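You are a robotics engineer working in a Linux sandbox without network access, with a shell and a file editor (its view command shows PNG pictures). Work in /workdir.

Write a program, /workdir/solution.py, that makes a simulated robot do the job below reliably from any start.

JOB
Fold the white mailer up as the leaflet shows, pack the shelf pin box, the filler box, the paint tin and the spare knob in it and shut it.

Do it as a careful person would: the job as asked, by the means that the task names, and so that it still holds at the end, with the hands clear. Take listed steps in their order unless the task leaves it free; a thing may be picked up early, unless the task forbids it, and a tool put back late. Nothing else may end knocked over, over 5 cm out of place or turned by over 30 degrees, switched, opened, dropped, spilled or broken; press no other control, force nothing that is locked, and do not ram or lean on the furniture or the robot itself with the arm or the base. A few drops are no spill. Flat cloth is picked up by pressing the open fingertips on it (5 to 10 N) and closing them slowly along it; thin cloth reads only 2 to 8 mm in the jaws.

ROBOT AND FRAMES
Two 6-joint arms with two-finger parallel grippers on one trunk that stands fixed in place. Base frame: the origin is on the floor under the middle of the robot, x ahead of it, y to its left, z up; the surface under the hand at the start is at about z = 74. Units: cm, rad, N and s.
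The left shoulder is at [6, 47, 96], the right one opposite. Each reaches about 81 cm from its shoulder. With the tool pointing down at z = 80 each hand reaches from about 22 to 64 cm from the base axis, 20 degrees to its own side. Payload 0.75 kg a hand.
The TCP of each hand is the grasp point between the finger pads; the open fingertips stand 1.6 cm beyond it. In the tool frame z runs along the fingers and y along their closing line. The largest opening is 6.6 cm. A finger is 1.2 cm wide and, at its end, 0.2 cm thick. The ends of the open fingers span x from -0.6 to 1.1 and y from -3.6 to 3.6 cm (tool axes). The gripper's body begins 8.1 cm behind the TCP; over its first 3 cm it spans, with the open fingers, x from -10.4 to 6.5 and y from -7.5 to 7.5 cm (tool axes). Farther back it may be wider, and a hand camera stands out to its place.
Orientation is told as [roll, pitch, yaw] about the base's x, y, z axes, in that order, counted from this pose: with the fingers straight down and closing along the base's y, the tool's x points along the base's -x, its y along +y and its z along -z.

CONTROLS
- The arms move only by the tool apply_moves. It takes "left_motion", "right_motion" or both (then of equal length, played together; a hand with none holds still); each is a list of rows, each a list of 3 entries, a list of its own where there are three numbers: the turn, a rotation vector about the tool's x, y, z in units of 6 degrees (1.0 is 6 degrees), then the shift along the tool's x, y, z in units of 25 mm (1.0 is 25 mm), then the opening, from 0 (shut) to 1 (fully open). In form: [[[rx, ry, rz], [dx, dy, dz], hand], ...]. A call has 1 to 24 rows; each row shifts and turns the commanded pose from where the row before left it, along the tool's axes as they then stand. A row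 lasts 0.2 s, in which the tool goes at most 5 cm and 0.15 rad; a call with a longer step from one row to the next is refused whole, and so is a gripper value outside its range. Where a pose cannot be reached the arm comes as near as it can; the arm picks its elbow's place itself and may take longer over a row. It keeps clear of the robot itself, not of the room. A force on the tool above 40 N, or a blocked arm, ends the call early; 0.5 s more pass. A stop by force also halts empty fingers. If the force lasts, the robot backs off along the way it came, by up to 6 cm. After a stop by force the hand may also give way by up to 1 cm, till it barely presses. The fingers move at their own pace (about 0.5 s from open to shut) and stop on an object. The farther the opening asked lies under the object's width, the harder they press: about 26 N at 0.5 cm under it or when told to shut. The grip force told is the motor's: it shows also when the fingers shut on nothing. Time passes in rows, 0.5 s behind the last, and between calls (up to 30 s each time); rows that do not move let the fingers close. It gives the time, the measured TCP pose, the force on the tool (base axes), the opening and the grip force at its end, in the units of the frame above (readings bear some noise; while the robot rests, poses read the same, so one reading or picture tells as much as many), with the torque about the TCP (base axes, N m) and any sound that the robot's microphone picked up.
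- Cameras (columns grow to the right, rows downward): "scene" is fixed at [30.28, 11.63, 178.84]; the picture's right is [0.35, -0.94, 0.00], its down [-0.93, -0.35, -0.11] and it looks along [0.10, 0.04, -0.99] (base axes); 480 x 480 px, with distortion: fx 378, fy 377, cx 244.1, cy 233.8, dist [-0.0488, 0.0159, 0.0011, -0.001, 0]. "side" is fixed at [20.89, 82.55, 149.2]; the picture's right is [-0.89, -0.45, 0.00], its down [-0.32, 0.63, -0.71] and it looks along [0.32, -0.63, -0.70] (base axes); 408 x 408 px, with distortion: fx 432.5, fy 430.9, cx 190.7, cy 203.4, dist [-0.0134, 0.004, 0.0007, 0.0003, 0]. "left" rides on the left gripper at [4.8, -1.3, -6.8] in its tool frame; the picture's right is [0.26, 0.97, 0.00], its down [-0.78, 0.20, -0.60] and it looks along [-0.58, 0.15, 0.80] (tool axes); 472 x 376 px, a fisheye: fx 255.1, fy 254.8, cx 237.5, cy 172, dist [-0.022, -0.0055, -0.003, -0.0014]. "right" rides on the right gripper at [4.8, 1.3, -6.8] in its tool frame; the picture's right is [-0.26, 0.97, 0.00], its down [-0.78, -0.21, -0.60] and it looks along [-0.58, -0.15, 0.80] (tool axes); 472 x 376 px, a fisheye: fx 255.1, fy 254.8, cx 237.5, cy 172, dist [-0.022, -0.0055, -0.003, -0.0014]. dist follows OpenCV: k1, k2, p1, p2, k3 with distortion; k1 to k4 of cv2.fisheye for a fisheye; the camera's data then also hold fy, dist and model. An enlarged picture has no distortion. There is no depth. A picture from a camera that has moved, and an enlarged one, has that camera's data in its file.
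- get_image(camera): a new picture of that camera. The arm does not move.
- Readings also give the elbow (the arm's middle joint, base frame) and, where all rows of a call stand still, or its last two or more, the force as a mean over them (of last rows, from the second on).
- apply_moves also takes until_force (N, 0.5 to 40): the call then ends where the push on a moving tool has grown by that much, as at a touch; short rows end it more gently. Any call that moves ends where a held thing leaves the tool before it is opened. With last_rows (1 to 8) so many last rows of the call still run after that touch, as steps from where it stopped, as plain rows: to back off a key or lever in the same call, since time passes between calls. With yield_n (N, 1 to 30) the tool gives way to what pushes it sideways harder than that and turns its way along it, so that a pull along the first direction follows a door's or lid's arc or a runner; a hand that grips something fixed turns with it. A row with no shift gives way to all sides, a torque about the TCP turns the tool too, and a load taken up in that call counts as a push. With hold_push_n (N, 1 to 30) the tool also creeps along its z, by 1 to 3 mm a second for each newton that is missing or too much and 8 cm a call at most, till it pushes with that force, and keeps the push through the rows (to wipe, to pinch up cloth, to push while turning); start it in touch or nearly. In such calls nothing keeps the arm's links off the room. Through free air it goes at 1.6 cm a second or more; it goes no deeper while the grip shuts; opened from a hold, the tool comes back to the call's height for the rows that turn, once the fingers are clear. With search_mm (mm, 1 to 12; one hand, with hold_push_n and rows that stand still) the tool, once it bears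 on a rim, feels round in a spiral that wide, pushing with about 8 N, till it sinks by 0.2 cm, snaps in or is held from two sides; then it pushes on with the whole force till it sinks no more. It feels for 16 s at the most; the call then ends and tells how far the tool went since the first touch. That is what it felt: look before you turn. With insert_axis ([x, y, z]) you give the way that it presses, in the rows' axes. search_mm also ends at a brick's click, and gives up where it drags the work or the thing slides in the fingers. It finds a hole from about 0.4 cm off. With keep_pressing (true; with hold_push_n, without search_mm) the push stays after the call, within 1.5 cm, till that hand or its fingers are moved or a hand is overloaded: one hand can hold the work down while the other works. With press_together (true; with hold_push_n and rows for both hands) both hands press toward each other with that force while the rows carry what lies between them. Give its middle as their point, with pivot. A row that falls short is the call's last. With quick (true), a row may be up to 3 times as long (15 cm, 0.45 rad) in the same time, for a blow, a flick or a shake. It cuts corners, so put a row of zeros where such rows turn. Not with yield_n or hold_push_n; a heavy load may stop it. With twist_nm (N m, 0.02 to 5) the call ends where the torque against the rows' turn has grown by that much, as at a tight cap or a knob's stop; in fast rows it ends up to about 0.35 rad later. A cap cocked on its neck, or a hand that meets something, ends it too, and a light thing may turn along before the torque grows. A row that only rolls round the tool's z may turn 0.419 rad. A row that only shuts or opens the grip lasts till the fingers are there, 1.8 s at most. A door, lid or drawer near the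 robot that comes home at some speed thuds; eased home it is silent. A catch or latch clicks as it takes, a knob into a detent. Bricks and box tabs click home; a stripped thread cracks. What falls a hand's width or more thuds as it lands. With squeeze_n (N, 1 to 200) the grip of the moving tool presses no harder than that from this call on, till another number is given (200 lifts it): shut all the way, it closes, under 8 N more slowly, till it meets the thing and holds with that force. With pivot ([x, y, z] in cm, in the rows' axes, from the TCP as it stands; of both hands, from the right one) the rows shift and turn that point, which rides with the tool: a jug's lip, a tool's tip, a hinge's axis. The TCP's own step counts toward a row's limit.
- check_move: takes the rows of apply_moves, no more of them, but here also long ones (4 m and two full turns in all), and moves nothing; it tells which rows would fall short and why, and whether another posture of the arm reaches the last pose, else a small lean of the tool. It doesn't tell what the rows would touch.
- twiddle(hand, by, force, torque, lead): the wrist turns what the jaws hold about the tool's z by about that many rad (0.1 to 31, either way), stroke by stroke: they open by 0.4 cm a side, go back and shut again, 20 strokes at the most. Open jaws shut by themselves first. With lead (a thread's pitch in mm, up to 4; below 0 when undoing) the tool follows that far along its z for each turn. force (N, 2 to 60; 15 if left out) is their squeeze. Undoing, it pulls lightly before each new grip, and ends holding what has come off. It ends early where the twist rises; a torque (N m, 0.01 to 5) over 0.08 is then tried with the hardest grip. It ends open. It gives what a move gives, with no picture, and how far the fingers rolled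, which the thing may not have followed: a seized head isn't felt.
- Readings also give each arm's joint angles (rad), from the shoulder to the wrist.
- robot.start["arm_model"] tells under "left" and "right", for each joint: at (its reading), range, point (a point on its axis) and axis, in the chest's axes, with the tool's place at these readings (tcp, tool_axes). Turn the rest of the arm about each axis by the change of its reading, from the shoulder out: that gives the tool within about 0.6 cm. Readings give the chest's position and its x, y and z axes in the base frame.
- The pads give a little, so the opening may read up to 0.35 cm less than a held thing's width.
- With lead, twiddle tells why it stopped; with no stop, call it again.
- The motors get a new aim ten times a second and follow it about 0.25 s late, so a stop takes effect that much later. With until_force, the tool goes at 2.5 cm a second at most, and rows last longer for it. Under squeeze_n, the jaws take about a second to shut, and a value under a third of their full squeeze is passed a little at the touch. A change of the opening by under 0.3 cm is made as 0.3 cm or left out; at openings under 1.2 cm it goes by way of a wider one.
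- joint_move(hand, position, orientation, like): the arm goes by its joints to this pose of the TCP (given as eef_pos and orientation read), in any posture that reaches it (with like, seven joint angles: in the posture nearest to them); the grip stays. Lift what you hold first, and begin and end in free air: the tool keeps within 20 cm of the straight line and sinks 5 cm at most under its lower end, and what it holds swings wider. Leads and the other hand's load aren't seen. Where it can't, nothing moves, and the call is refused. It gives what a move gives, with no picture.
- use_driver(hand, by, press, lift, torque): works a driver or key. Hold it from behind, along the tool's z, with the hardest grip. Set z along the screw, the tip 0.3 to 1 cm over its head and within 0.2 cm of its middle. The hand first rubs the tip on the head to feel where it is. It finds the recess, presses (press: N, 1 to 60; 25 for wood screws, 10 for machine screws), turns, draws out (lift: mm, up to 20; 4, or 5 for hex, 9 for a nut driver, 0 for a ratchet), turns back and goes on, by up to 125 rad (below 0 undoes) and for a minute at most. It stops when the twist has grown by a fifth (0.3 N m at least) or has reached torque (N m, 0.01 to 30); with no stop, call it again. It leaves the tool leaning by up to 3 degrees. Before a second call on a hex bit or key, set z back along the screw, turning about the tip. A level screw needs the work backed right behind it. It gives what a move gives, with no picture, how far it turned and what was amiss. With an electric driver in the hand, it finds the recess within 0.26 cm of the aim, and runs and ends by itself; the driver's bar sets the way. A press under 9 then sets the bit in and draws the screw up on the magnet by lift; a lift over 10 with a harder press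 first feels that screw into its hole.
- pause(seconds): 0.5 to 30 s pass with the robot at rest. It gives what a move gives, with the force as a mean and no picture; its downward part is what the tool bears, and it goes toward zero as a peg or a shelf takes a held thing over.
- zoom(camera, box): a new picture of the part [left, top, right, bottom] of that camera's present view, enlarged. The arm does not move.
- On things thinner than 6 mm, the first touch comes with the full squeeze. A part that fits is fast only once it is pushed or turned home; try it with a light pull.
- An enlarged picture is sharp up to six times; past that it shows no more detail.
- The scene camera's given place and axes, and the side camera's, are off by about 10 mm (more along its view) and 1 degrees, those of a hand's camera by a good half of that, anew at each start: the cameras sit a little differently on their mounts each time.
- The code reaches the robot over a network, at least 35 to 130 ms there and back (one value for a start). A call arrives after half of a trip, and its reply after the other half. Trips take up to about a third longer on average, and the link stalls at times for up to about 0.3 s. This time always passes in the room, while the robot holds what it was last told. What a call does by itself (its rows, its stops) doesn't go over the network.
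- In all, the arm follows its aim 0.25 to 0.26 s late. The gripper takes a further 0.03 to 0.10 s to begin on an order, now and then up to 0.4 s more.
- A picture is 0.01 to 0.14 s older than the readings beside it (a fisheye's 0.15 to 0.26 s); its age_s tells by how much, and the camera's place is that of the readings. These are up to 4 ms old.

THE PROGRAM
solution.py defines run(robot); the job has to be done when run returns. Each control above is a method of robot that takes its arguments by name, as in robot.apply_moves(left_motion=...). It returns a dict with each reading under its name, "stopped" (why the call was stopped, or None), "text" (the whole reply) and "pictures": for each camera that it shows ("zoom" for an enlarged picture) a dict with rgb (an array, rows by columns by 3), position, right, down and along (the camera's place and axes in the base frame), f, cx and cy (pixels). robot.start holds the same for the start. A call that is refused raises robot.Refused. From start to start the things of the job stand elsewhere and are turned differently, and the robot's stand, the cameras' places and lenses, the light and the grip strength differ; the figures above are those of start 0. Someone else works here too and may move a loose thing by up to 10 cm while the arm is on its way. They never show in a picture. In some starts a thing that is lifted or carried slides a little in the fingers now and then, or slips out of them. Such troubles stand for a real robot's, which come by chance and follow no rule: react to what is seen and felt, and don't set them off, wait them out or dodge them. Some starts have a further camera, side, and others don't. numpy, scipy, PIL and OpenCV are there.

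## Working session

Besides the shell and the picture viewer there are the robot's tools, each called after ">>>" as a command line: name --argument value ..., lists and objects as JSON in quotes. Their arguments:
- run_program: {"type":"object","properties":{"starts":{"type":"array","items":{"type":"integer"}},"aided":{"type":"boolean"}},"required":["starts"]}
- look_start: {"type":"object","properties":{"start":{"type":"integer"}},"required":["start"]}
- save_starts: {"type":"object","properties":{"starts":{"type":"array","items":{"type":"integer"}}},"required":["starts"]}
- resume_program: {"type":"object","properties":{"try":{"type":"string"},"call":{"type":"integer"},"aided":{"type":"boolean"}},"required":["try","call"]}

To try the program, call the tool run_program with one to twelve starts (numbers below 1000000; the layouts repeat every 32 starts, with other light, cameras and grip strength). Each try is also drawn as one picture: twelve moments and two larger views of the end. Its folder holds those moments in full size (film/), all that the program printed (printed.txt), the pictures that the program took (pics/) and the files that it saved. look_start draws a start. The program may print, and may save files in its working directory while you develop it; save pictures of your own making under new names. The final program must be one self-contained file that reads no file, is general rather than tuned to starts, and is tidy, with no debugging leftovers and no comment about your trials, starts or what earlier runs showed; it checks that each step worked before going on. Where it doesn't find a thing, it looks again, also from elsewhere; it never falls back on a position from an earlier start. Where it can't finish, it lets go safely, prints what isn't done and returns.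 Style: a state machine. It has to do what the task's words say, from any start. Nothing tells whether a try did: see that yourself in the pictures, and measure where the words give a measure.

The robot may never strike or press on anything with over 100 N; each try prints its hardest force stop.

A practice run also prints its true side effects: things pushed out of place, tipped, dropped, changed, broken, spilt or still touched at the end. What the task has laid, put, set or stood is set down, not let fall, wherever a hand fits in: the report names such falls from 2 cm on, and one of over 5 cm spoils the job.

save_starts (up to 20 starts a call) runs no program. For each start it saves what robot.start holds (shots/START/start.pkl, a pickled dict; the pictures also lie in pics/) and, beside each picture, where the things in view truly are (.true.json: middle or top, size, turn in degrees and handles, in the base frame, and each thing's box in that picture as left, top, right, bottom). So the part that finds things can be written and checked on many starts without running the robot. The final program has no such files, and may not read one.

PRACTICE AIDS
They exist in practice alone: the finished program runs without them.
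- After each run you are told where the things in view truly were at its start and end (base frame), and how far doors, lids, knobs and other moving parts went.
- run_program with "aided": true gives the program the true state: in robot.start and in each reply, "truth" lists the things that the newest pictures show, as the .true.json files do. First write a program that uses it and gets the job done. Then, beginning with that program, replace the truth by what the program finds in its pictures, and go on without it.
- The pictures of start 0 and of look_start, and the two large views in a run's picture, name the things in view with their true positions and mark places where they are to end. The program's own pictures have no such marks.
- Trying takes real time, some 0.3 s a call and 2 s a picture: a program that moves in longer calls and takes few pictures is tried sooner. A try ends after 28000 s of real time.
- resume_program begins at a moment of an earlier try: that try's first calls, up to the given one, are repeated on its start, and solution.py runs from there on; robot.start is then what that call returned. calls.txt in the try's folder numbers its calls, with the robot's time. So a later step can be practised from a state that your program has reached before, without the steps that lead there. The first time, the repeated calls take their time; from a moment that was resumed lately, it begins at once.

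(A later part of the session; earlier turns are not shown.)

```bash
cd /workdir && cat src/60_hands.py
```

```text
# ---------------------------------------------------------------- hands at work on the mailer

RIDGE_GAP = 4.2    # of the fingers that hold the mailer by a closed side
PARKED = {'left': np.array([0, -.3, 1.9, 0, 1.3, 0]), 'right': np.array([.2, -.3, 1.9, 0, 1.3, 0])}


def pinch_stroke(angles, name, grip, path, gap, back=4., **details):
    """Comes in along the fingers, pinches a panel and takes it through a list of folds."""
    shapes = [{**angles, **step} for step in path]
    poses = [placed(shape)[INDEX[name]] @ grip for shape in shapes]
    around = side_names(name[-1]) if angles.get('inner ' + name[-1], 0) > 78 else []
    return Stroke([poses[0] @ shift(z=-back), poses[0]] + poses, [gap, gap] + [2 * HALF] * len(poses),
                  [angles, angles] + shapes, (name, PANELS[name].parent, *around), name=name, **details)


def bearing(name, point, shape, R):
    """The pose, turned as R, in which the shut fingers just bear on a panel's underside near a point of the flat blank."""
    move, panel = placed(shape)[INDEX[name]], PANELS[name]
    normal, shifts = -move[:3, 2], np.arange(0, 4, .07)
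    near = np.stack(np.meshgrid(*[np.arange(-4, 4.1, .25)] * 2), -1).reshape(-1, 2) + point
    near = (apply(move, np.insert(near[within(panel.outline, near)], 2, 0, 1)) - apply(move, [(*point, 0)])) @ R
    blocked = finger_distance(near - shifts[:, None, None] * (normal @ R), 0).min(-1) < .05
    tip = apply(move, [(*point, 0)])[0] + normal * shifts[blocked].max(initial=0)
    return pose(R, tip)


def push_stroke(name, point, shapes, turns, release, touch=(), **details):
    """The shut fingers bear on a panel through the shapes, and go back with it as far as the shape numbered release."""
    poses = [bearing(name, p, shape, R) for p, shape, R in zip(np.broadcast_to(point, (len(shapes), 2)), shapes, turns)]
    order = [*range(len(poses)), *range(len(poses) - 2, release - 1, -1)]
    first, last = (shift(*placed(shapes[k])[INDEX[name], :3, 2] * -.9) @ poses[k] for k in (0, release))
    return Stroke([first @ shift(z=-4), first, *(poses[k] for k in order), last @ shift(z=-5)], 0,
                  [shapes[k] for k in (0, 0, *order, release)], (name, *touch), name=name, peak=2 + len(poses), **details)


def leaning(lean, azimuth, roll):
    """A hand's turn, in degrees: its wrist leans toward the azimuth, and without a roll the depth camera is uppermost."""
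    return spin(2, azimuth * DEG) @ spin(1, lean * DEG) @ spin(0, np.pi) @ spin(2, roll * DEG)


def turning(first, last, roll, sx, shares):
    """Turns on the way from one (lean, azimuth) to another, mirrored for the side with sx = -1."""
    return [leaning(lean, 90 - sx * (90 - azimuth), sx * roll)
            for lean, azimuth in first + np.subtract(last, first) * shares[:, None]]


def ear_tops(angles, n):
    """The frame between the top corners of a side's ears, and how far apart these are."""
    moves = placed(angles)
    front, back = (apply(moves[INDEX[wall + ' ear ' + n]], [(SIGN[n] * 11.05, y, HALF)])[0] for wall, y in (('front', -10.86), ('back', 10.86)))
    _, y, z = back - front
    return pose(spin(0, np.arctan2(z, y)), (front + back) / 2), np.hypot(y, z)


def slanted(sx, sy, degrees):
    return sx * np.sin(degrees * DEG), sy * np.cos(degrees * DEG)


def both_ways(grip):
    return grip, grip @ FLIP


def through(names, corners, step=6.):
    """Folds in small steps along a list of angle tuples."""
    corners = np.array(corners, float).reshape(-1, len(names))
    rows = [corners[0]]
    for a, b in zip(corners, corners[1:]):
        rows += list(np.linspace(a, b, int(abs(b - a).max() / step) + 2)[1:])
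    return [dict(zip(names, row)) for row in rows]


class Hands:
    """Looking, reaching, pinching and dragging."""

    def __init__(self, robot):
        self.robot = robot
        self.arms = {side: Arm(robot, side) for side in SHOULDER}
        self.left, self.right = self.arms['left'], self.arms['right']
        self.box = Tracker(self.arms)
        self.room = None
        self.holding = False
        self.rng = np.random.default_rng(0)
        self.setbacks = 0          # troubles since a step last went through
        self.sure = False          # the mailer has just been found unmoved, after a close look that did not show it
        self.under_way = {}        # the folds that the present stroke is making
        self.skew = np.zeros(3)    # what the scene camera's places are off by

    def other(self, arm):
        return self.right if arm is self.left else self.left

    def obstacles(self, arm):
        return np.vstack([apply(self.box.frame, card(self.box.angles)), self.room.points, self.other(arm).outline()])

    def travel(self, arm, T, gap=None, wrist=None):
        """Takes the hand through free air to a pose in the base frame."""
        gap = arm.grip if gap is None else gap
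        way = route(arm.side, arm.aim + arm.offset, arm.aim_for(T, wrist) + arm.offset, max(gap, arm.gap), self.obstacles(arm),
                    4.5 if arm.gripping else 2, self.rng)
        if way is None:
            raise Trouble('no free way for the %s hand' % arm.side)
        for q in way:
            arm.cross(q - arm.offset, gap)
        if np.linalg.norm(gap_between(forward(arm.side, arm.links()), forward(arm.side, arm.aim))[:3]) > 3:
            arm.resync()
            raise Trouble('the %s hand did not arrive' % arm.side)
        arm.learn_lag()

    def trace(self, arm, poses, gaps=None, **options):
        arm.trace(self.box.frame @ np.array(poses), gaps, **options)

    def look(self, arm):
        if not self.box.look(arm) and not self.sure:
            raise Unseen('the mailer is not where it was expected')

    def vantages(self, arm, target, nearest, farthest):
        """Free poses from which the hand's camera looks down on a point, and the effort of going to each."""
        rng = self.rng
        turns = leaning(*rng.uniform([0, -180, -180], [65, 180, 180], (2000, 3)).T)
        sights = apply(arm.mount, SIGHT * rng.uniform(nearest, farthest, (len(turns), 1)))
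        poses = pose(turns, target - np.einsum('nij,nj->ni', turns, sights))
        q = inverse(arm.side, poses)
        effort = np.linalg.norm((q - arm.aim) * [4, 4, 3, 1, 1.5, .7], axis=1)
        usable = np.flatnonzero((joint_room(q) > .05) & ((poses @ arm.mount)[:, 2, :3] @ SIGHT < -.55))
        usable = usable[np.argsort(effort[usable] + rng.uniform(0, 3, len(usable)))[:150]]
        usable = usable[free_distance(arm.side, q[usable], OPEN, self.obstacles(arm)) > 3 + 2 * arm.gripping][:50]
        return poses[usable], effort[usable]

    def viewpoints(self, arm):
        """Such poses for the mailer, the most telling first."""
        box, points = self.box, card(self.box.angles)
        weights = np.maximum([box.doubt.get(NAMES[i], 0) for i in CARD_OWNER], .5) ** 2
        poses, effort = self.vantages(arm, apply(box.frame, [np.average(points, 0, weights) / 2 + points.mean(0) / 2])[0], 21, 30)
        clear = clear_of_fingers(arm.sample, arm.mount)
        left = np.array([Sight(arm.sample, clear, *box.prior(arm, inv(box.frame) @ T)).promise() for T in poses]).reshape(-1, 25)
        return poses[np.argsort(np.log(np.hypot(left[:, 9:], 1.2 * DEG)).sum(1) + .4 * np.log(left[:, 6:9]).sum(1) + .15 * effort)]

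    def overview(self, arm, names=(), within=2.5):
        """Looks at the mailer from well chosen places until it is found and these creases' angles are known."""
        failed = []
        for _ in range(4):
            T = next((T for T in self.viewpoints(arm) if all(np.linalg.norm((T - F)[:3, 0]) > .6 for F in failed)), None)
            if T is not None:
                self.travel(arm, T, 0 if arm.gripping else OPEN, 1)
                if not self.box.look(arm, wide=self.box.slide[0] > 2):
                    failed.append(T)
                elif all(self.box.doubt[name] < within for name in names):
                    return
        if len(failed) == 4 or self.box.slide.any():
            raise Trouble('the mailer is not where it was expected')

    def check(self, arm, folds, doubt, cm=.7, degrees=3):
        """After a stroke: measures the folds that it should have made, and the mailer's place."""
        box = self.box
        box.disturb(cm, degrees)
        box.expect({name: angle for name, angle in box.angles.items() if angle > 5 and box.doubt[name] < 3}, 3)
        for name, angle in folds.items():
            box.expect({name: angle}, doubt if box.rival else max(doubt, abs(angle - box.angles[name]) / 3))
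        self.under_way = {}
        self.overview(arm, set(folds) - box.locked)

    def park(self, arm):
        self.travel(arm, forward(arm.side, PARKED[arm.side]), OPEN, 1)

    def make_room(self, arm):
        other = self.other(arm)
        if abs(other.aim - PARKED[other.side]).max() > .2:
            self.park(other)

    def survey(self, near, radius, yaws):
        """Finds the mailer and maps the table, first with the scene camera and then with the left hand's."""
        box, picture = self.box, self.robot.get_image(camera='scene')['pictures']['scene']
        view = TopView(picture, shift(*self.skew) @ camera_pose(picture))
        spot, score = view.find(view.white, faces(box.angles), near, radius, yaws)
        if score < .3:
            raise Trouble('the mailer is not in sight')
        self.room = Room(view, spot, box.angles)
        box.disturb(3, 4, spot)
        self.park(self.right)
        self.overview(self.left)
        self.skew[:2] += box.spot[:2] - spot[:2]
        self.room = Room(TopView(picture, shift(*self.skew) @ camera_pose(picture)), box.spot, box.angles)

    # choosing where the mailer has to lie for a stroke

    def hold_margins(self, holds, frames):
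        poses = frames[..., None, :, :] @ holds
        margins = reach_margin('right', poses[..., None, :, :], 1)
        return poses, np.minimum(margins, (poses[..., 0, 3] - self.room.front - 4) / 10)

    def margin(self, arm, stroke, frames):
        poses = frames[..., None, :, :] @ stroke.poses[stroke.keys]
        margin = reach_margin(arm.side, poses, stroke.wrist)
        if hasattr(stroke, 'rests'):
            margin = np.minimum(margin, (apply(frames, stroke.rests)[..., 0].min(-1) - self.room.front - 1) / 10)
        if stroke.holds is not None:
            margin = np.minimum(margin, self.hold_margins(stroke.holds, frames)[1].max(-1))
        return margin

    def keeps_from(self, arm, stroke, frame, points):
        q = inverse(arm.side, frame @ stroke.poses[stroke.keys], stroke.wrist)
        local = apply(inv(forward(arm.side, q)), points)
        return min(body_distance(arm.side, local).min(), finger_distance(local, OPEN).min(),
                   arm_distance(arm.side, q, points).min())

    def best_hold(self, stroke, frame, spare):
        """The right hand's best pose for holding the mailer during a stroke of the left; None if there is none."""
        poses, margins = self.hold_margins(stroke.holds, frame)
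        firm = ~CARRIED[INDEX['outer ' + 'LR'[int(stroke.holds[0, 0, 3] > 0)]], CARD_OWNER]
        swept = np.vstack([card(stroke.shapes[k])[firm] for k in stroke.keys[::2]])
        things = np.vstack([self.room.points, apply(frame, swept[swept[:, 2] > 1])])
        for i in np.argsort(-np.minimum(margins, .1 if stroke.holds[0, 2, 3] > 3 else .3), kind='stable'):
            near, outline = apply(inv(poses[i]), things), arm_outline('right', inverse('right', poses[i]), OPEN)
            if (margins[i] > spare / 20 and body_distance('right', near).min() > .5 + spare / 2
                    and (stroke.holds[i, 2, 3] > 3 or finger_distance(near, OPEN).min() > .8 + spare / 2)
                    and self.keeps_from(self.left, stroke, frame, outline) > 2 + spare):
                return stroke.holds[i]
        return None

    def is_free(self, arm, stroke, frame, spare=0.):
        q = inverse(arm.side, frame @ stroke.poses[stroke.keys], stroke.wrist)
        return (self.keeps_from(arm, stroke, frame, self.room.points) > 1.5 + spare
                and all(arm_distance(arm.side, q[i], apply(frame, card(stroke.shapes[k]))) > 1 + spare
                        for i, k in enumerate(stroke.keys))
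                and (stroke.holds is None or self.best_hold(stroke, frame, spare) is not None))

    def possible(self, strokes, frame, least, spare=0.):
        """The strokes that the left arm can make with the mailer in this frame, the best first."""
        arm = self.left
        margins = [self.margin(arm, stroke, frame) for stroke in strokes]
        order = np.argsort([self.rng.uniform(0, .15 * self.setbacks) - min(m, .4) - .15 * (stroke.wrist == arm.wrist)
                            for m, stroke in zip(margins, strokes)])
        return (strokes[i] for i in order if margins[i] > least and self.is_free(arm, strokes[i], frame, spare))

    def fitting(self, strokes):
        strokes = [stroke for stroke in strokes if stroke.clearance('left') > .1]
        if not strokes:
            raise Trouble('the hand does not fit in')
        return strokes + [stroke.other_wrist() for stroke in strokes]

    def worth(self, strokes, worth):
        """Lowers each spot's worth to how well the left arm could make one of the strokes there."""
        worth = worth.copy()
        if strokes[0].holds is not None:
            good = worth > .1
            worth[good] = np.minimum(worth[good], self.hold_margins(strokes[0].holds, SPOT_FRAMES[good])[1].max(-1))
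        good = worth > .1
        frames, best = SPOT_FRAMES[good], np.full(good.sum(), -1.)
        for stroke in strokes:
            hopeful = np.flatnonzero(best < worth[good])
            for T in stroke.poses[[len(stroke.poses) * 2 // 3, 0]]:
                hopeful = hopeful[reach_margin('left', frames[hopeful, None] @ T, stroke.wrist) > np.maximum(best[hopeful], .1)]
            best[hopeful] = np.maximum(best[hopeful], self.margin(self.left, stroke, frames[hopeful]))
        worth[good] = np.minimum(worth[good], best)
        return worth

    def free_spots(self):
        return np.where(self.room.margin(self.box.angles, SPOT_FRAMES) > 0, .35, -1)

    def choose(self, strokes, later=tuple):
        """The best of the strokes; first the mailer is dragged round, if need be, to where the later ones also suit."""
        strokes = self.fitting(strokes)
        for least in (.08, .02, .02, 0):
            for stroke in self.possible(strokes, self.box.frame, least):
                return stroke
            worth = self.worth(strokes, self.free_spots())
            penalty = np.where(worth > .1, 60 * (.35 - worth), np.inf)
            for group in later():
                then = self.worth(self.fitting(group), worth)
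                penalty += np.where(then > .1, 50 * (.35 - then), 35)
            self.bring(penalty, lambda cell: any(self.possible(strokes, SPOT_FRAMES[cell], .1, .7)))
        raise Trouble('no place is found for the mailer')

    def handles(self, angles, least=-.05):
        """The best pinches by which the mailer can be dragged from where it lies; a wing is the last resort."""
        options = [('wing ' + n, (sx * 10, 17), slanted(sx, 1, slant), 0) for n, sx in SIGN.items() for slant in (80, 55)
                   if angles['back'] > 60 and angles['wing ' + n] < 10]
        if angles['front'] > RAISED:
            options += [('front', (sx * x, -8.8), slanted(sx, -1, slant), max(angles['front'], 50))
                        for sx in (-1, 1) for x, slant in ((2.4, 0), (3.5, 35))]
        for wall, sy in (('front', -1), ('back', 1)):
            for n, sx in SIGN.items():
                ear = wall + ' ear ' + n
                if angles['front'] < 60 and max(angles[ear], angles[wall]) > RAISED:
                    options += [(ear, (sx * 11.3, sy * 8.5), slanted(sx, sy, slant), max(angles[ear], 52 * (angles[wall] < 30)))
                                for slant in (90, 60, 40)]
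        options += [('front ear ' + n, (sx * 11.3, -8.8), slanted(-sx, -1, slant), 90)
                    for n, sx in SIGN.items() if angles['inner ' + n] > 78 for slant in (15, 40)]
        strokes = [pinch_stroke(angles, name, grip, [{name: angle}], 5.8 if angle > angles[name] + 10 else 4)
                   for name, tip, toward, angle in options for grip in both_ways(on_panel(name, tip, toward))]
        strokes = [stroke for stroke in strokes if stroke.clearance('left') > .8]
        strokes = list(self.possible(strokes + [stroke.other_wrist() for stroke in strokes], self.box.frame, least))
        return ([stroke for stroke in strokes if 'wing' not in stroke.name] or strokes)[:5]

    def bring(self, penalty, allowed):
        """Drags the mailer to an allowed spot with a low penalty, or as near to one as a single grip allows."""
        arm, start = self.left, spot_cell(self.box.spot)
        stands = self.room.margin(self.box.angles, SPOT_FRAMES)
        price = 1 + 2 * np.clip(1.5 - stands, 0, 9) ** 2
        penalty = penalty + 2 * price
        plans = []
        for handle in self.handles(self.box.angles):
            usable = (self.margin(arm, handle, SPOT_FRAMES) > .03) & (stands > min(-.5, stands[start] - 1))
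            held = inverse(arm.side, SPOT_FRAMES @ handle.poses[1], handle.wrist)
            plans.append((handle, *spread_from(start, np.where(usable, price, np.inf), held)))
        if not plans:
            raise Trouble('the mailer offers no grip')
        totals = np.array([total + penalty for _, total, _ in plans])
        for k in np.argsort(totals, axis=None)[:300]:
            i, *cell = np.unravel_index(k, totals.shape)
            if np.isfinite(totals.flat[k]) and allowed(tuple(cell)):
                return self.drag(plans[i][0], plans[i][2], tuple(cell), start)
        goals = SPOTS[np.isfinite(penalty)]
        if not len(goals):
            raise Trouble('no place is found for the mailer')
        far = abs(wrap(SPOTS[0, 0, :, 2, None] - goals[:, 2])).min(1)
        totals = np.array([total + 200 * far + 2 * price for _, total, _ in plans])
        i, *cell = np.unravel_index(totals.argmin(), totals.shape)
        self.drag(plans[i][0], plans[i][2], tuple(cell), start)

    def drag(self, handle, back, cell, start):
        arm, spots = self.left, []
        while cell != start:
            spots.insert(0, SPOTS[cell])
            i, j, k = np.subtract(cell, back[cell])
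            cell = (i, j, k % SPOTS.shape[2])
        if not spots:
            raise Trouble('the mailer cannot be brought into reach')
        self.pinch(arm, handle)
        spots = np.array([self.box.spot] + spots)
        spots[:, 2] = np.unwrap(spots[:, 2])
        for _ in range(2):
            spots[1:-1] = (spots[:-2] + 2 * spots[1:-1] + spots[2:]) / 4
        held = inv(self.box.frame) @ arm.aimed_pose()
        try:
            arm.trace(shift(z=self.box.x[3] + .1) @ on_table(spots[1:]) @ held, speed=2.2)
        finally:
            now = arm.pose() @ inv(held)
            self.box.disturb(1, 3, [now[0, 3], now[1, 3], np.arctan2(now[1, 0], now[0, 0])])
        self.let_go(arm, handle.gaps[0])
        self.box.expect({handle.name: max(self.box.angles[handle.name], sprung_back(handle.shapes[-1][handle.name]))}, 4)
        self.look(arm)

    # holding and pinching

    def hold(self, stroke):
        """The right hand's open fingers press the mailer down by a flap, or with their sides by two ears or a closed side."""
        arm, holds = self.right, (self.best_hold(stroke, self.box.frame, spare) for spare in (.7, 0, -.7))
        T = next((T for T in holds if T is not None), None)
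        if T is None:
            raise Trouble('the right hand finds no hold')
        n, high = 'LR'[int(T[0, 3] > 0)], T[2, 3] > 3
        views = self.box.frame @ ([pose(leaning(lean, 90 - 90 * SIGN[n] + aside, 0), (SIGN[n] * x, -1, 10))
                                   for x in (14, 17) for lean in (45, 54) for aside in (0, -20, 20)] if high else [shift(z=3.5) @ T])
        ease = np.minimum(reach_margin('right', views[:, None], 1), free_distance('right', inverse('right', views), OPEN, self.obstacles(arm)) / 20)
        self.travel(arm, views[np.minimum(ease, .1).argmax()], OPEN, 1)
        self.box.look(arm)
        if high:
            closed = 'outer ' + n in self.box.locked
            if not closed:
                T = ear_tops(self.box.angles, n)[0] @ pose(T[:3, :3]) @ shift(*-FLANK)
            arm.jaws(RIDGE_GAP if closed else OPEN, rows=1)
            self.travel(arm, self.box.frame @ shift(z=2.2) @ T, wrist=1)
        self.holding = True
        self.trace(arm, [shift(z=1) @ T])
        self.trace(arm, [T], push=16 if high else 12, speed=.35)
        self.note('held', arm=arm)

    def draw_walls(self, n, goal):
        """The right hand's fingers, lying on side n's ears, close and sink so that the walls come to these angles."""
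        arm, box = self.right, self.box
        steps = through(list(goal), [[box.angles[wall] for wall in goal], list(goal.values())], 2.5)
        frames, widths = map(np.array, zip(*[ear_tops({**box.angles, **step}, n) for step in steps]))
        self.trace(arm, frames @ inv(frames[0]) @ inv(box.frame) @ arm.aimed_pose(), arm.grip + widths - widths[0])
        box.disturb(.3, 1.5)
        box.expect(goal, 6)

    def release(self):
        arm = self.right
        if self.holding:
            arm.push, self.holding = 0., False
            arm.line(shift(z=5) @ arm.aimed_pose())
            self.box.disturb(.5, 2)
            self.box.expect({wall: 81 for wall in ('front', 'back') if self.box.angles[wall] > 84}, 6)
            self.park(arm)

    def reach(self, arm, stroke):
        """Goes to where a stroke begins and takes a close look there."""
        if self.holding and (stroke.holds is None or self.keeps_from(arm, stroke, self.box.frame, self.right.outline()) < 1.5):
            self.release()
        if not self.holding:
            self.make_room(arm)
        self.travel(arm, self.box.frame @ stroke.poses[0], stroke.gaps[0], stroke.wrist)
        if stroke.holds is not None and not self.holding:
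            self.hold(stroke)
        self.box.disturb(.3, 1)
        self.look(arm)
        self.under_way = stroke.rest

    def pinch(self, arm, stroke):
        self.reach(arm, stroke)
        self.trace(arm, stroke.poses[:2], speed=1.3)
        arm.jaws(0, 26, 6)
        self.box.disturb(.5, 3)
        if not .08 < arm.gap < 1.3:
            raise Trouble('the card is not between the fingers')
        arm.gripping = True

    def let_go(self, arm, gap, back=4.):
        arm.push, arm.leaning, arm.gripping = 0., False, False
        arm.jaws(gap)
        arm.line(arm.aimed_pose() @ shift(z=-back))

    def back_off(self, arm):
        """Lets go of whatever the hand has and draws it up."""
        arm.push, arm.leaning, arm.gripping = 0., False, False
        arm.command, arm.aim = arm.reading, arm.links()
        for step in (lambda: arm.jaws(min(OPEN, arm.gap + 2.5)), arm.resync,
                     lambda: arm.line(shift(z=2) @ arm.aimed_pose() @ shift(z=-5))):
            try:
                step()
            except (Trouble, self.robot.Refused) as trouble:
                print('While backing off:', trouble)
```

```bash
cd /workdir && cat src/70_fold.py src/20_model.py
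```

```text
# ---------------------------------------------------------------- folding

class Folder(Hands):

    def pry_strokes(self, angles, ears):
        """One fingertip presses behind a crease while the other lifts the ear's edge off the table."""
        strokes, leans = [], (0, 0, 10, 20, 30, 40)
        for name in ears:
            panel = PANELS[name]
            heel = np.array([7.44 * panel.out[0], 7.8 * np.sign(panel.crease[1]), 2 * HALF + .07])
            flat = about(heel, -2.8 * DEG * panel.axis) @ aimed(heel + panel.out * OPEN / 2, -EZ, panel.out)
            shapes = [{**angles, name: lean} for lean in leans]
            for T in both_ways(flat):
                poses = [shift(z=3 * (k == 0)) @ about(heel, panel.axis * lean * DEG) @ T for k, lean in enumerate(leans)]
                strokes.append(Stroke(poses, OPEN, shapes, (name, panel.parent), name=name, rests=[heel, heel + 7 * panel.out]))
        return strokes

    def best_pry(self, ears):
        """How to lift one of these ears or, while the mailer offers no grip, any ear that will give one."""
        angles = self.box.angles
        if self.handles(angles):
            return self.choose(self.pry_strokes(angles, [ear for ear in ears if angles[ear] > 3] or ears))
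        strokes = self.fitting(self.pry_strokes(angles, [ear for ear in EARS if max(angles[ear], angles[PANELS[ear].parent]) < RAISED]))
        strokes = sorted(self.possible(strokes, self.box.frame, 0), key=lambda stroke: (angles[stroke.name] < 3, stroke.name not in ears))
        for least, stroke in itertools.product((.12, 0, -.5), strokes):
            if self.handles({**angles, stroke.name: RAISED + 2}, least):
                return stroke
        raise Trouble('no ear is within reach')

    def land(self, arm, T, out):
        """Sets the fingertips down with a firm push, again until they stand where they should."""
        for _ in range(3):
            self.trace(arm, [shift(z=1.2) @ T], push=0)
            self.trace(arm, [T], push=7, speed=.3)
            arm.follow([arm.aim], push=np.clip(arm.push + .6 * (20 - arm.force[2]), 0, 12))
            servo = wrap(arm.links() - arm.aim)
            self.look(arm)
            miss = gap_between(T, self.box.hand(arm))
            print('    miss out %.2f along %.2f z %.2f tilt %.1f F %s push %.0f' % (miss[:3] @ out, miss[:3] @ np.cross(out, EZ), miss[2], miss[3:] @ np.cross(out, EZ) / DEG, arm.force.round(), arm.push))
            if -.35 < miss[:3] @ out < .85 and np.linalg.norm(miss[:2]) < 1.1 and miss[2] < .17:
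                return
            arm.bias += .3 * servo

    def pry(self, stroke):
        arm, panel, box = self.left, PANELS[stroke.name], self.box
        before = box.angles[stroke.name]
        self.reach(arm, stroke)
        self.land(arm, stroke.poses[1], panel.out)
        arm.leaning = True
        arm.jaws(2.6, 12, 5)
        T = arm.aimed_pose()
        heel = apply(T, [[0, -arm.gap / 2 * np.sign(stroke.poses[1, :3, 1] @ panel.out), 0]])[0]
        axis = box.frame[:3, :3] @ panel.axis
        arm.trace([shift(z=.15 * np.sin(a)) @ about(heel, axis * a) @ T for a in np.r_[2, np.linspace(6, 38, 7)] * DEG])
        arm.wait(2)
        self.note('lifted', snap=False)
        arm.push, arm.leaning = 0., False
        T = arm.aimed_pose()
        arm.trace([shift(z=z) @ T for z in (.5, 1, 1.5)] + [shift(z=3) @ T @ shift(z=-2)], [2.6, 2.6, OPEN, OPEN])
        box.disturb(1, 4)
        box.expect({stroke.name: max(before + 6, 12)}, 9)
        self.look(arm)

    def bend_strokes(self, angles, name, grips, names, there, back, rest, gap, **details):
        """Pinches a panel, takes creases through the angles there and eases them back to where they will rest."""
        there, back = through(names, there), through(names, there[-1:] + back)
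        return [pinch_stroke(angles, name, way, there + back, gap, peak=2 + len(there), rest=dict(zip(names, rest)), **details)
                for grip in grips for way in both_ways(grip)]

    def bend(self, stroke, push=6):
        arm = self.left
        self.pinch(arm, stroke)
        self.note('pinched', snap=False)
        self.trace(arm, stroke.poses[2:stroke.peak], 0, push=push)
        arm.wait(6)
        self.note('peak')
        self.trace(arm, stroke.poses[stroke.peak:], 0, push=push / 2)
        self.let_go(arm, stroke.gaps[0])
        self.check(arm, stroke.rest, 12, 1, 6)

    def wall_strokes(self, angles, wall, n, top=151):
        """Stands a wall up by its raised ear: first half way, then well past upright, with the ear flattened."""
        ear, sx, sy = wall + ' ear ' + n, SIGN[n], PANELS[wall].out[1]
        now, raised = angles[wall], angles[ear]
        if now < 30:
            grips = [on_panel(ear, (sx * 11.3, sy * 8.5), slanted(sx, sy, slant)) for slant in (60, 70)]
            return self.bend_strokes(angles, ear, grips, [wall, ear], [(now, 52), (now + 10, 54), (70, 54)], [(38, 40)], (41, 31), 5.8)
        steep = wall == 'front' and angles['back'] < 30
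        ways = [(10.2, 9.3, 0), (10.2, 9.3, 15), (10.8, 9.4, 30)] if steep else [(11.2, 9.4, 40), (11.8, 9.1, 40), (11.4, 9.3, 50)]
        there = [(max(now, 48), min(raised, 14)), (max(now, 65) + 5, 5), (max(now + 10, 92), 2), (126, 0), (top, -16)]
        grips = [on_panel(ear, (sx * x, sy * y), slanted(sx, sy, slant)) for x, y, slant in ways]
        return self.bend_strokes(angles, ear, grips, [wall, ear], there, [(126, 0), (88, 3)], (sprung_back(top - 4), 3), 5)

    def holds(self, angles, n):
        """How the right hand can hold the mailer at the end opposite to side n: by the closed side, the ears or the flap."""
        sx, far = -SIGN[n], 'outer ' + OPPOSITE[n]
        if far in self.box.locked:
            turns = [leaning(lean, 90 - 90 * sx + aside, 0) for aside in (0, -20 * sx) for lean in (70, 58)]
            return np.array([pose(R, (sx * 8.49, -2, 6.1) - R @ FLANK) for R in turns])
        if max(angles[far], angles['outer ' + n]) > 10:
            turns = [leaning(lean, 90 - 90 * sx, 0) for lean in (72, 66)]
            return np.array([pose(R, (sx * 8.49, 0, 6.1) - R @ FLANK) for R in turns])
        return np.array([pose(leaning(lean, 90 - 90 * sx + aside, 0), (sx * x, 0, 2 * HALF + .5 * np.sin(lean * DEG)))
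                         for x in (12.5, 18.5) for lean in (20, 33, 45) for aside in (0, -25, 25)])

    def ear_strokes(self, angles, wall, n):
        """Pushes an ear round, well past square."""
        ear, sx, sy = wall + ' ear ' + n, SIGN[n], PANELS[wall].out[1]
        now = angles[wall]
        path = through([ear, wall], [(angles[ear], now), (angles[ear] + 25, now + 4), (110, now + 2), (153, now - 2)], 9)
        shapes, turned = [{**angles, **step} for step in path], np.array([step[ear] for step in path])
        ways = ([((20, -90), (32, 10), 180), ((30, -50), (32, 10), -45), ((40, -50), (32, 10), 135)] if wall == 'front' else
                [((48, azimuth), (35, -65), roll) for azimuth in (-30, -15) for roll in (-45, 45)])
        return [push_stroke(ear, (sx * 12.2, sy * 7.3), shapes, turning(first, last, roll, sx, turned / 153),
                            max((turned < 80).sum() - 1, 0), rest={ear: 88, wall: now - 4}, holds=self.holds(angles, n))
                for first, last, roll in ways]

    def sweep(self, stroke):
        arm = self.left
        self.reach(arm, stroke)
        self.trace(arm, stroke.poses[:stroke.peak], 0, speed=1.5)
        arm.wait(5)
        self.note('peak')
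        self.trace(arm, stroke.poses[stroke.peak:], 0)
        self.check(arm, stroke.rest, 20)

    def tilt_strokes(self, angles, n):
        """Tips the mailer by its front wall onto a side's flap, which the table then creases."""
        sx, outer, strokes = SIGN[n], PANELS['outer ' + n], []
        tilts = np.r_[np.linspace(0, 50, 8), np.linspace(43, 0, 7)] * DEG
        for slant in (0, -20):
            for grip in both_ways(on_panel('front', (sx * 3, -8.8), slanted(sx, -1, slant))):
                stroke = pinch_stroke(angles, 'front', grip, [{'front': 91}] * len(tilts), 4, peak=10, rest={'outer ' + n: 23, 'front': 84})
                stroke.poses[2:] = np.array([about(outer.crease, -outer.axis * tilt) for tilt in tilts]) @ stroke.poses[2:]
                strokes.append(stroke)
        return strokes

    def side_turns(self, n, shapes):
        """For both ways round of the hand: where along the side it works, and its turns, upright at the end."""
        turned = [shape['outer ' + n] + shape['top ' + n] + shape['inner ' + n] for shape in shapes]
        return [(y, [spin(0, np.interp(now, (110, 160), (0, aslant)) * DEG)
                     @ leaning(np.interp(now, (105, 175), (38, 0)), 90 - 90 * SIGN[n], roll * SIGN[n]) for now in turned])
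                for roll, y, aslant in ((-90, -1.9, 0), (90, -3.2, 15))]

    def roll_strokes(self, angles, n):
        """The inner finger wipes the wall's top over the ears and takes the inner wall down; the outer one backs it."""
        sx, names = SIGN[n], side_names(n)
        angles = {**angles, 'front': 90, 'back': 89}
        start = [angles[name] for name in names]
        path = through(names + ['at'], [(*start, 19.5), (max(start[0], 55), start[1] + 4, start[2] + 4, 18.6), (90, start[1] + 8, start[2] + 8, 17.8),
                                        (90, 88, min(start[2] + 14, 72), 18), (90, 90, max(start[2], 55), 18.6), (90, 90, 74, 18.9)], 5)
        shapes, strokes = [{**angles, **step} for step in path], []
        for y, turns in self.side_turns(n, shapes):
            poses, gaps = [], []
            for shape, R in zip(shapes, turns):
                T, now = bearing(names[2], (sx * shape['at'], y), shape, R), sum(shape[name] for name in names)
                T[2, 3] = max(T[2, 3], .8)
                gaps.append(np.clip(np.interp(now, (150, 185, 225), (7.6, 11, 9.05)) - sx * T[0, 3], 0, OPEN))
                poses.append(T @ shift(y=gaps[-1] / 2 * np.sign(sx * R[0, 1])))
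            strokes.append(Stroke([shift(3.5 * sx, 0, 2) @ poses[0], shift(x=1.5 * sx) @ poses[0], *poses], [0, 0] + gaps, [angles] * 2 + shapes,
                                  names + ['front ear ' + n, 'back ear ' + n], name=names[2], holds=self.holds(angles, n),
                                  rest=dict(zip(names, (52, 45, 50)))))
        return strokes

    def roll(self, stroke):
        arm, box = self.left, self.box
        far = OPPOSITE[stroke.name[-1]]
        self.release()
        self.travel(arm, box.frame @ shift(stroke.poses[-1, 0, 3] * .7, -1, 13) @ stroke.poses[-1], OPEN, stroke.wrist)
        self.look(arm)
        self.hold(stroke)
        for _ in range(5):
            self.look(arm)
            if box.angles['outer ' + far] > 80 or box.angles['front'] > 86 and 85.5 < box.angles['back'] < 89.5:
                break
            self.draw_walls(far, {'front': 90.5, 'back': 87.5})
        else:
            raise Trouble('the walls do not stand upright')
        self.travel(arm, box.frame @ stroke.poses[0], 0, stroke.wrist)
        self.under_way, arm.clicks = stroke.rest, 0
        for part in np.array_split(np.arange(len(stroke.poses)), 3):
            self.trace(arm, stroke.poses[part], stroke.gaps[part], speed=.7)
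            self.note('roll ' + '/'.join('%.0f' % stroke.shapes[part[-1]][k] for k in stroke.touch[:3]))
        self.click(stroke)

    def click(self, stroke):
        """Squeezes the inner wall's foot against the outer wall, so that its tabs slide over the slots, and pushes them in."""
        arm, box, n = self.left, self.box, stroke.name[-1]
        sx = SIGN[n]
        R = spin(1, -3 * sx * DEG) @ stroke.poses[-1, :3, :3]
        y = stroke.poses[-1, 1, 3]
        for height in (1, .6, .3):
            self.trace(arm, [pose(R, (sx * 7.5, y, height))], 3.4, push=0, speed=.4)
            self.note('low', snap=False)
            self.trace(arm, [pose(R, (sx * 8.5, y, height + .1))], .9, speed=.15, squeeze_n=40)
            arm.jaws(0, 40, 6)
            self.note('squeezed')
            if not arm.clicks:
                arm.jaws(0, 7, 4)
                self.trace(arm, [pose(R, (sx * 8.5, y, height - .4))], push=12, speed=.1)
                self.note('pushed', snap=False)
            if arm.clicks:
                break
        self.let_go(arm, 3, 7)
        self.release()
        box.rival = {**stroke.rest, 'front': box.angles['front'], 'back': box.angles['back']}
        box.expect({'front': 89.5, 'back': 89.5, 'top ' + n: 83}, 6)
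        self.check(arm, {'outer ' + n: 90, 'inner ' + n: 97}, 8)
        if box.angles['outer ' + n] > 80 and (arm.clicks or box.angles['top ' + n] + box.angles['inner ' + n] > 172):
            box.lock(dict.fromkeys(['front', 'back', *stroke.touch], 89.7))


# ---------------------------------------------------------------- the mailer

HALF = .15


class Panel:
    """A piece of the blank, as it lies when flat: its crease, its cut edges and its outline."""

    def __init__(self, parent, crease, out, cuts, outline=None):
        self.parent = parent
        self.crease = np.array([*crease, HALF])
        self.out = np.array([*out, 0.])
        self.axis = np.cross(self.out, EZ)
        self.cuts = [np.array(c, float) for c in cuts]
        corners = np.vstack(self.cuts) if outline is None else np.array(outline)
        self.outline = cv2.convexHull(corners.astype(np.float32))[:, 0].astype(float)


def make_panels():
    def mirror(line, sx, sy):
        return [(sx * x, sy * y) for x, y in (line if sx * sy > 0 else line[::-1])]

    def oblong(x0, x1, y0, y1):
        return [(x0, y0), (x1, y0), (x1, y1), (x0, y1)]

    slot = [(7.97, 1.72), (7.97, 3.98), (8.43, 3.98), (8.43, 1.72), (7.97, 1.72)]
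    notch = [(-1.08 * np.cos(t), -11.2 + 1.08 * np.sin(t)) for t in np.linspace(0, np.pi, 7)]
    tuck = [(7.31, 21.85), (7.27, 25.03), (6.96, 25.97), (6.12, 26.76), (5.04, 27.05)]
    ear = [(8.6, 5.77), (13.16, 5.77), (13.53, 6.14), (13.54, 9.44), (11.05, 10.86), (8.6, 11.04)]
    wing = [(7.82, 11.57), (8.7, 11.77), (9.75, 12.38), (10.75, 13.31), (11.77, 14.61), (12.66, 16),
            (12.68, 19.42), (7.82, 21.13)]
    inner = [(20.99, 1.98), (21.28, 2.07), (21.28, 3.6), (20.99, 3.69), (20.99, 4.83), (15.31, 5.12)]
    panels = {
        'floor': Panel(None, (0, 0), (1, 0), [mirror(slot, a, b) for a in (1, -1) for b in (1, -1)],
                       oblong(-8.83, 8.83, -5.4, 5.4)),
        'front': Panel('floor', (0, -5.4), (0, -1), [[(-8.5, -11.2), *notch, (8.5, -11.2)]],
                       oblong(-8.5, 8.5, -11.2, -5.4)),
        'back': Panel('floor', (0, 5.4), (0, 1), [], oblong(-8.5, 8.5, 5.4, 11.2)),
        'lid': Panel('back', (0, 11.2), (0, 1), [], oblong(-7.75, 7.75, 11.2, 21.7)),
        'tuck': Panel('lid', (0, 21.7), (0, 1), [tuck + mirror(tuck, -1, 1)])}
    for s, n in ((1, 'R'), (-1, 'L')):
        panels['front ear ' + n] = Panel('front', (s * 8.49, -8), (s, 0), [mirror(ear, s, -1)])
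        panels['back ear ' + n] = Panel('back', (s * 8.49, 8), (s, 0), [mirror(ear, s, 1)])
        panels['wing ' + n] = Panel('lid', (s * 7.75, 16), (s, 0), [mirror(wing, s, 1)])
        panels['outer ' + n] = Panel('floor', (s * 8.83, 0), (s, 0),
                                     [mirror([(14.64, 5.55), (8.83, 5.55)], s, b) for b in (1, -1)])
        panels['top ' + n] = Panel('outer ' + n, (s * 14.64, 0), (s, 0), [], oblong(s * 14.64, s * 15.31, -5.15, 5.15))
        panels['inner ' + n] = Panel('top ' + n, (s * 15.31, 0), (s, 0), [mirror(mirror(inner, 1, -1) + inner, s, 1)])
    return panels


PANELS = make_panels()
NAMES = list(PANELS)
INDEX = {name: i for i, name in enumerate(NAMES)}
SIGN = {'R': 1, 'L': -1}
EARS = [name for name in NAMES if ' ear ' in name]
RAISED = 19.5    # a finger fits under a panel that stands this steep
OPPOSITE = {'R': 'L', 'L': 'R'}


def side_names(n):
    return ['outer ' + n, 'top ' + n, 'inner ' + n]


def carried_by(name):
    """Which panels turn along when this one's crease is folded."""
    def hangs(n):
        return n == name or n is not None and hangs(PANELS[n].parent)
    return np.array([hangs(n) for n in NAMES])


CARRIED = np.array([carried_by(name) for name in NAMES])


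@functools.lru_cache(20000)
def folded(name, angle):
    return about(PANELS[name].crease, PANELS[name].axis * angle * DEG)


def placed(angles):
    """Each panel's move from the flat blank into the mailer's frame; angles in degrees by name."""
    moves = [np.eye(4)]
    for name in NAMES[1:]:
        moves.append(moves[INDEX[PANELS[name].parent]] @ folded(name, float(angles.get(name, 0))))
    return np.array(moves)


def moved(moves, points, owner):
    return np.einsum('nij,nj->ni', moves[owner, :3, :3], points) + moves[owner, :3, 3]


def within(outline, xy, margin=0.):
    edge = unit(np.roll(outline, -1, 0) - outline)
    return (edge[:, 0] * (xy[:, None, 1] - outline[:, 1]) - edge[:, 1] * (xy[:, None, 0] - outline[:, 0]) >= margin).all(1)


def along_lines(lines, step):
    """Points on lines of the flat blank, with the outward normals there."""
    points, normals = [], []
    for line in lines:
        for a, b in zip(line[:-1], line[1:]):
            length = np.linalg.norm(b - a)
            if length > .4:
                n = max(1, int(length / step))
                points += [[*(a + (k + .5) / n * (b - a)), HALF] for k in range(n)]
                normals += [[(b - a)[1] / length, (a - b)[0] / length, 0]] * n
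    return np.reshape(points, (-1, 3)), np.reshape(normals, (-1, 3))


def card_points(step):
    """Points all over the card, and the panel of each."""
    grid = np.stack(np.meshgrid(np.arange(-21, 21.1, step), np.arange(-11, 27, step)), -1).reshape(-1, 2)
    parts = [np.vstack([np.insert(grid[within(p.outline, grid, .3)], 2, HALF, 1), np.insert(p.outline, 2, HALF, 1),
                        along_lines([np.vstack([p.outline, p.outline[:1]])], step * .7)[0]]) for p in PANELS.values()]
    return np.vstack(parts), np.repeat(np.arange(len(parts)), [len(p) for p in parts])


CARD, CARD_OWNER = card_points(1.5)


def card(angles):
    return moved(placed(angles), CARD, CARD_OWNER)


def faces(angles):
    return [apply(move, np.insert(panel.outline, 2, HALF, 1)) for move, panel in zip(placed(angles), PANELS.values())]


def on_panel(name, tip, toward_wrist):
    """The hand's pose, on the flat blank, for a pinch of that panel by its faces."""
    return aimed([*tip, HALF], -np.array([*toward_wrist, 0.]), EZ)


def sprung_back(angle):
    """Where a crease comes to rest after it was held at this angle."""
    return max(0., min(angle - 16, .59 * angle))
```

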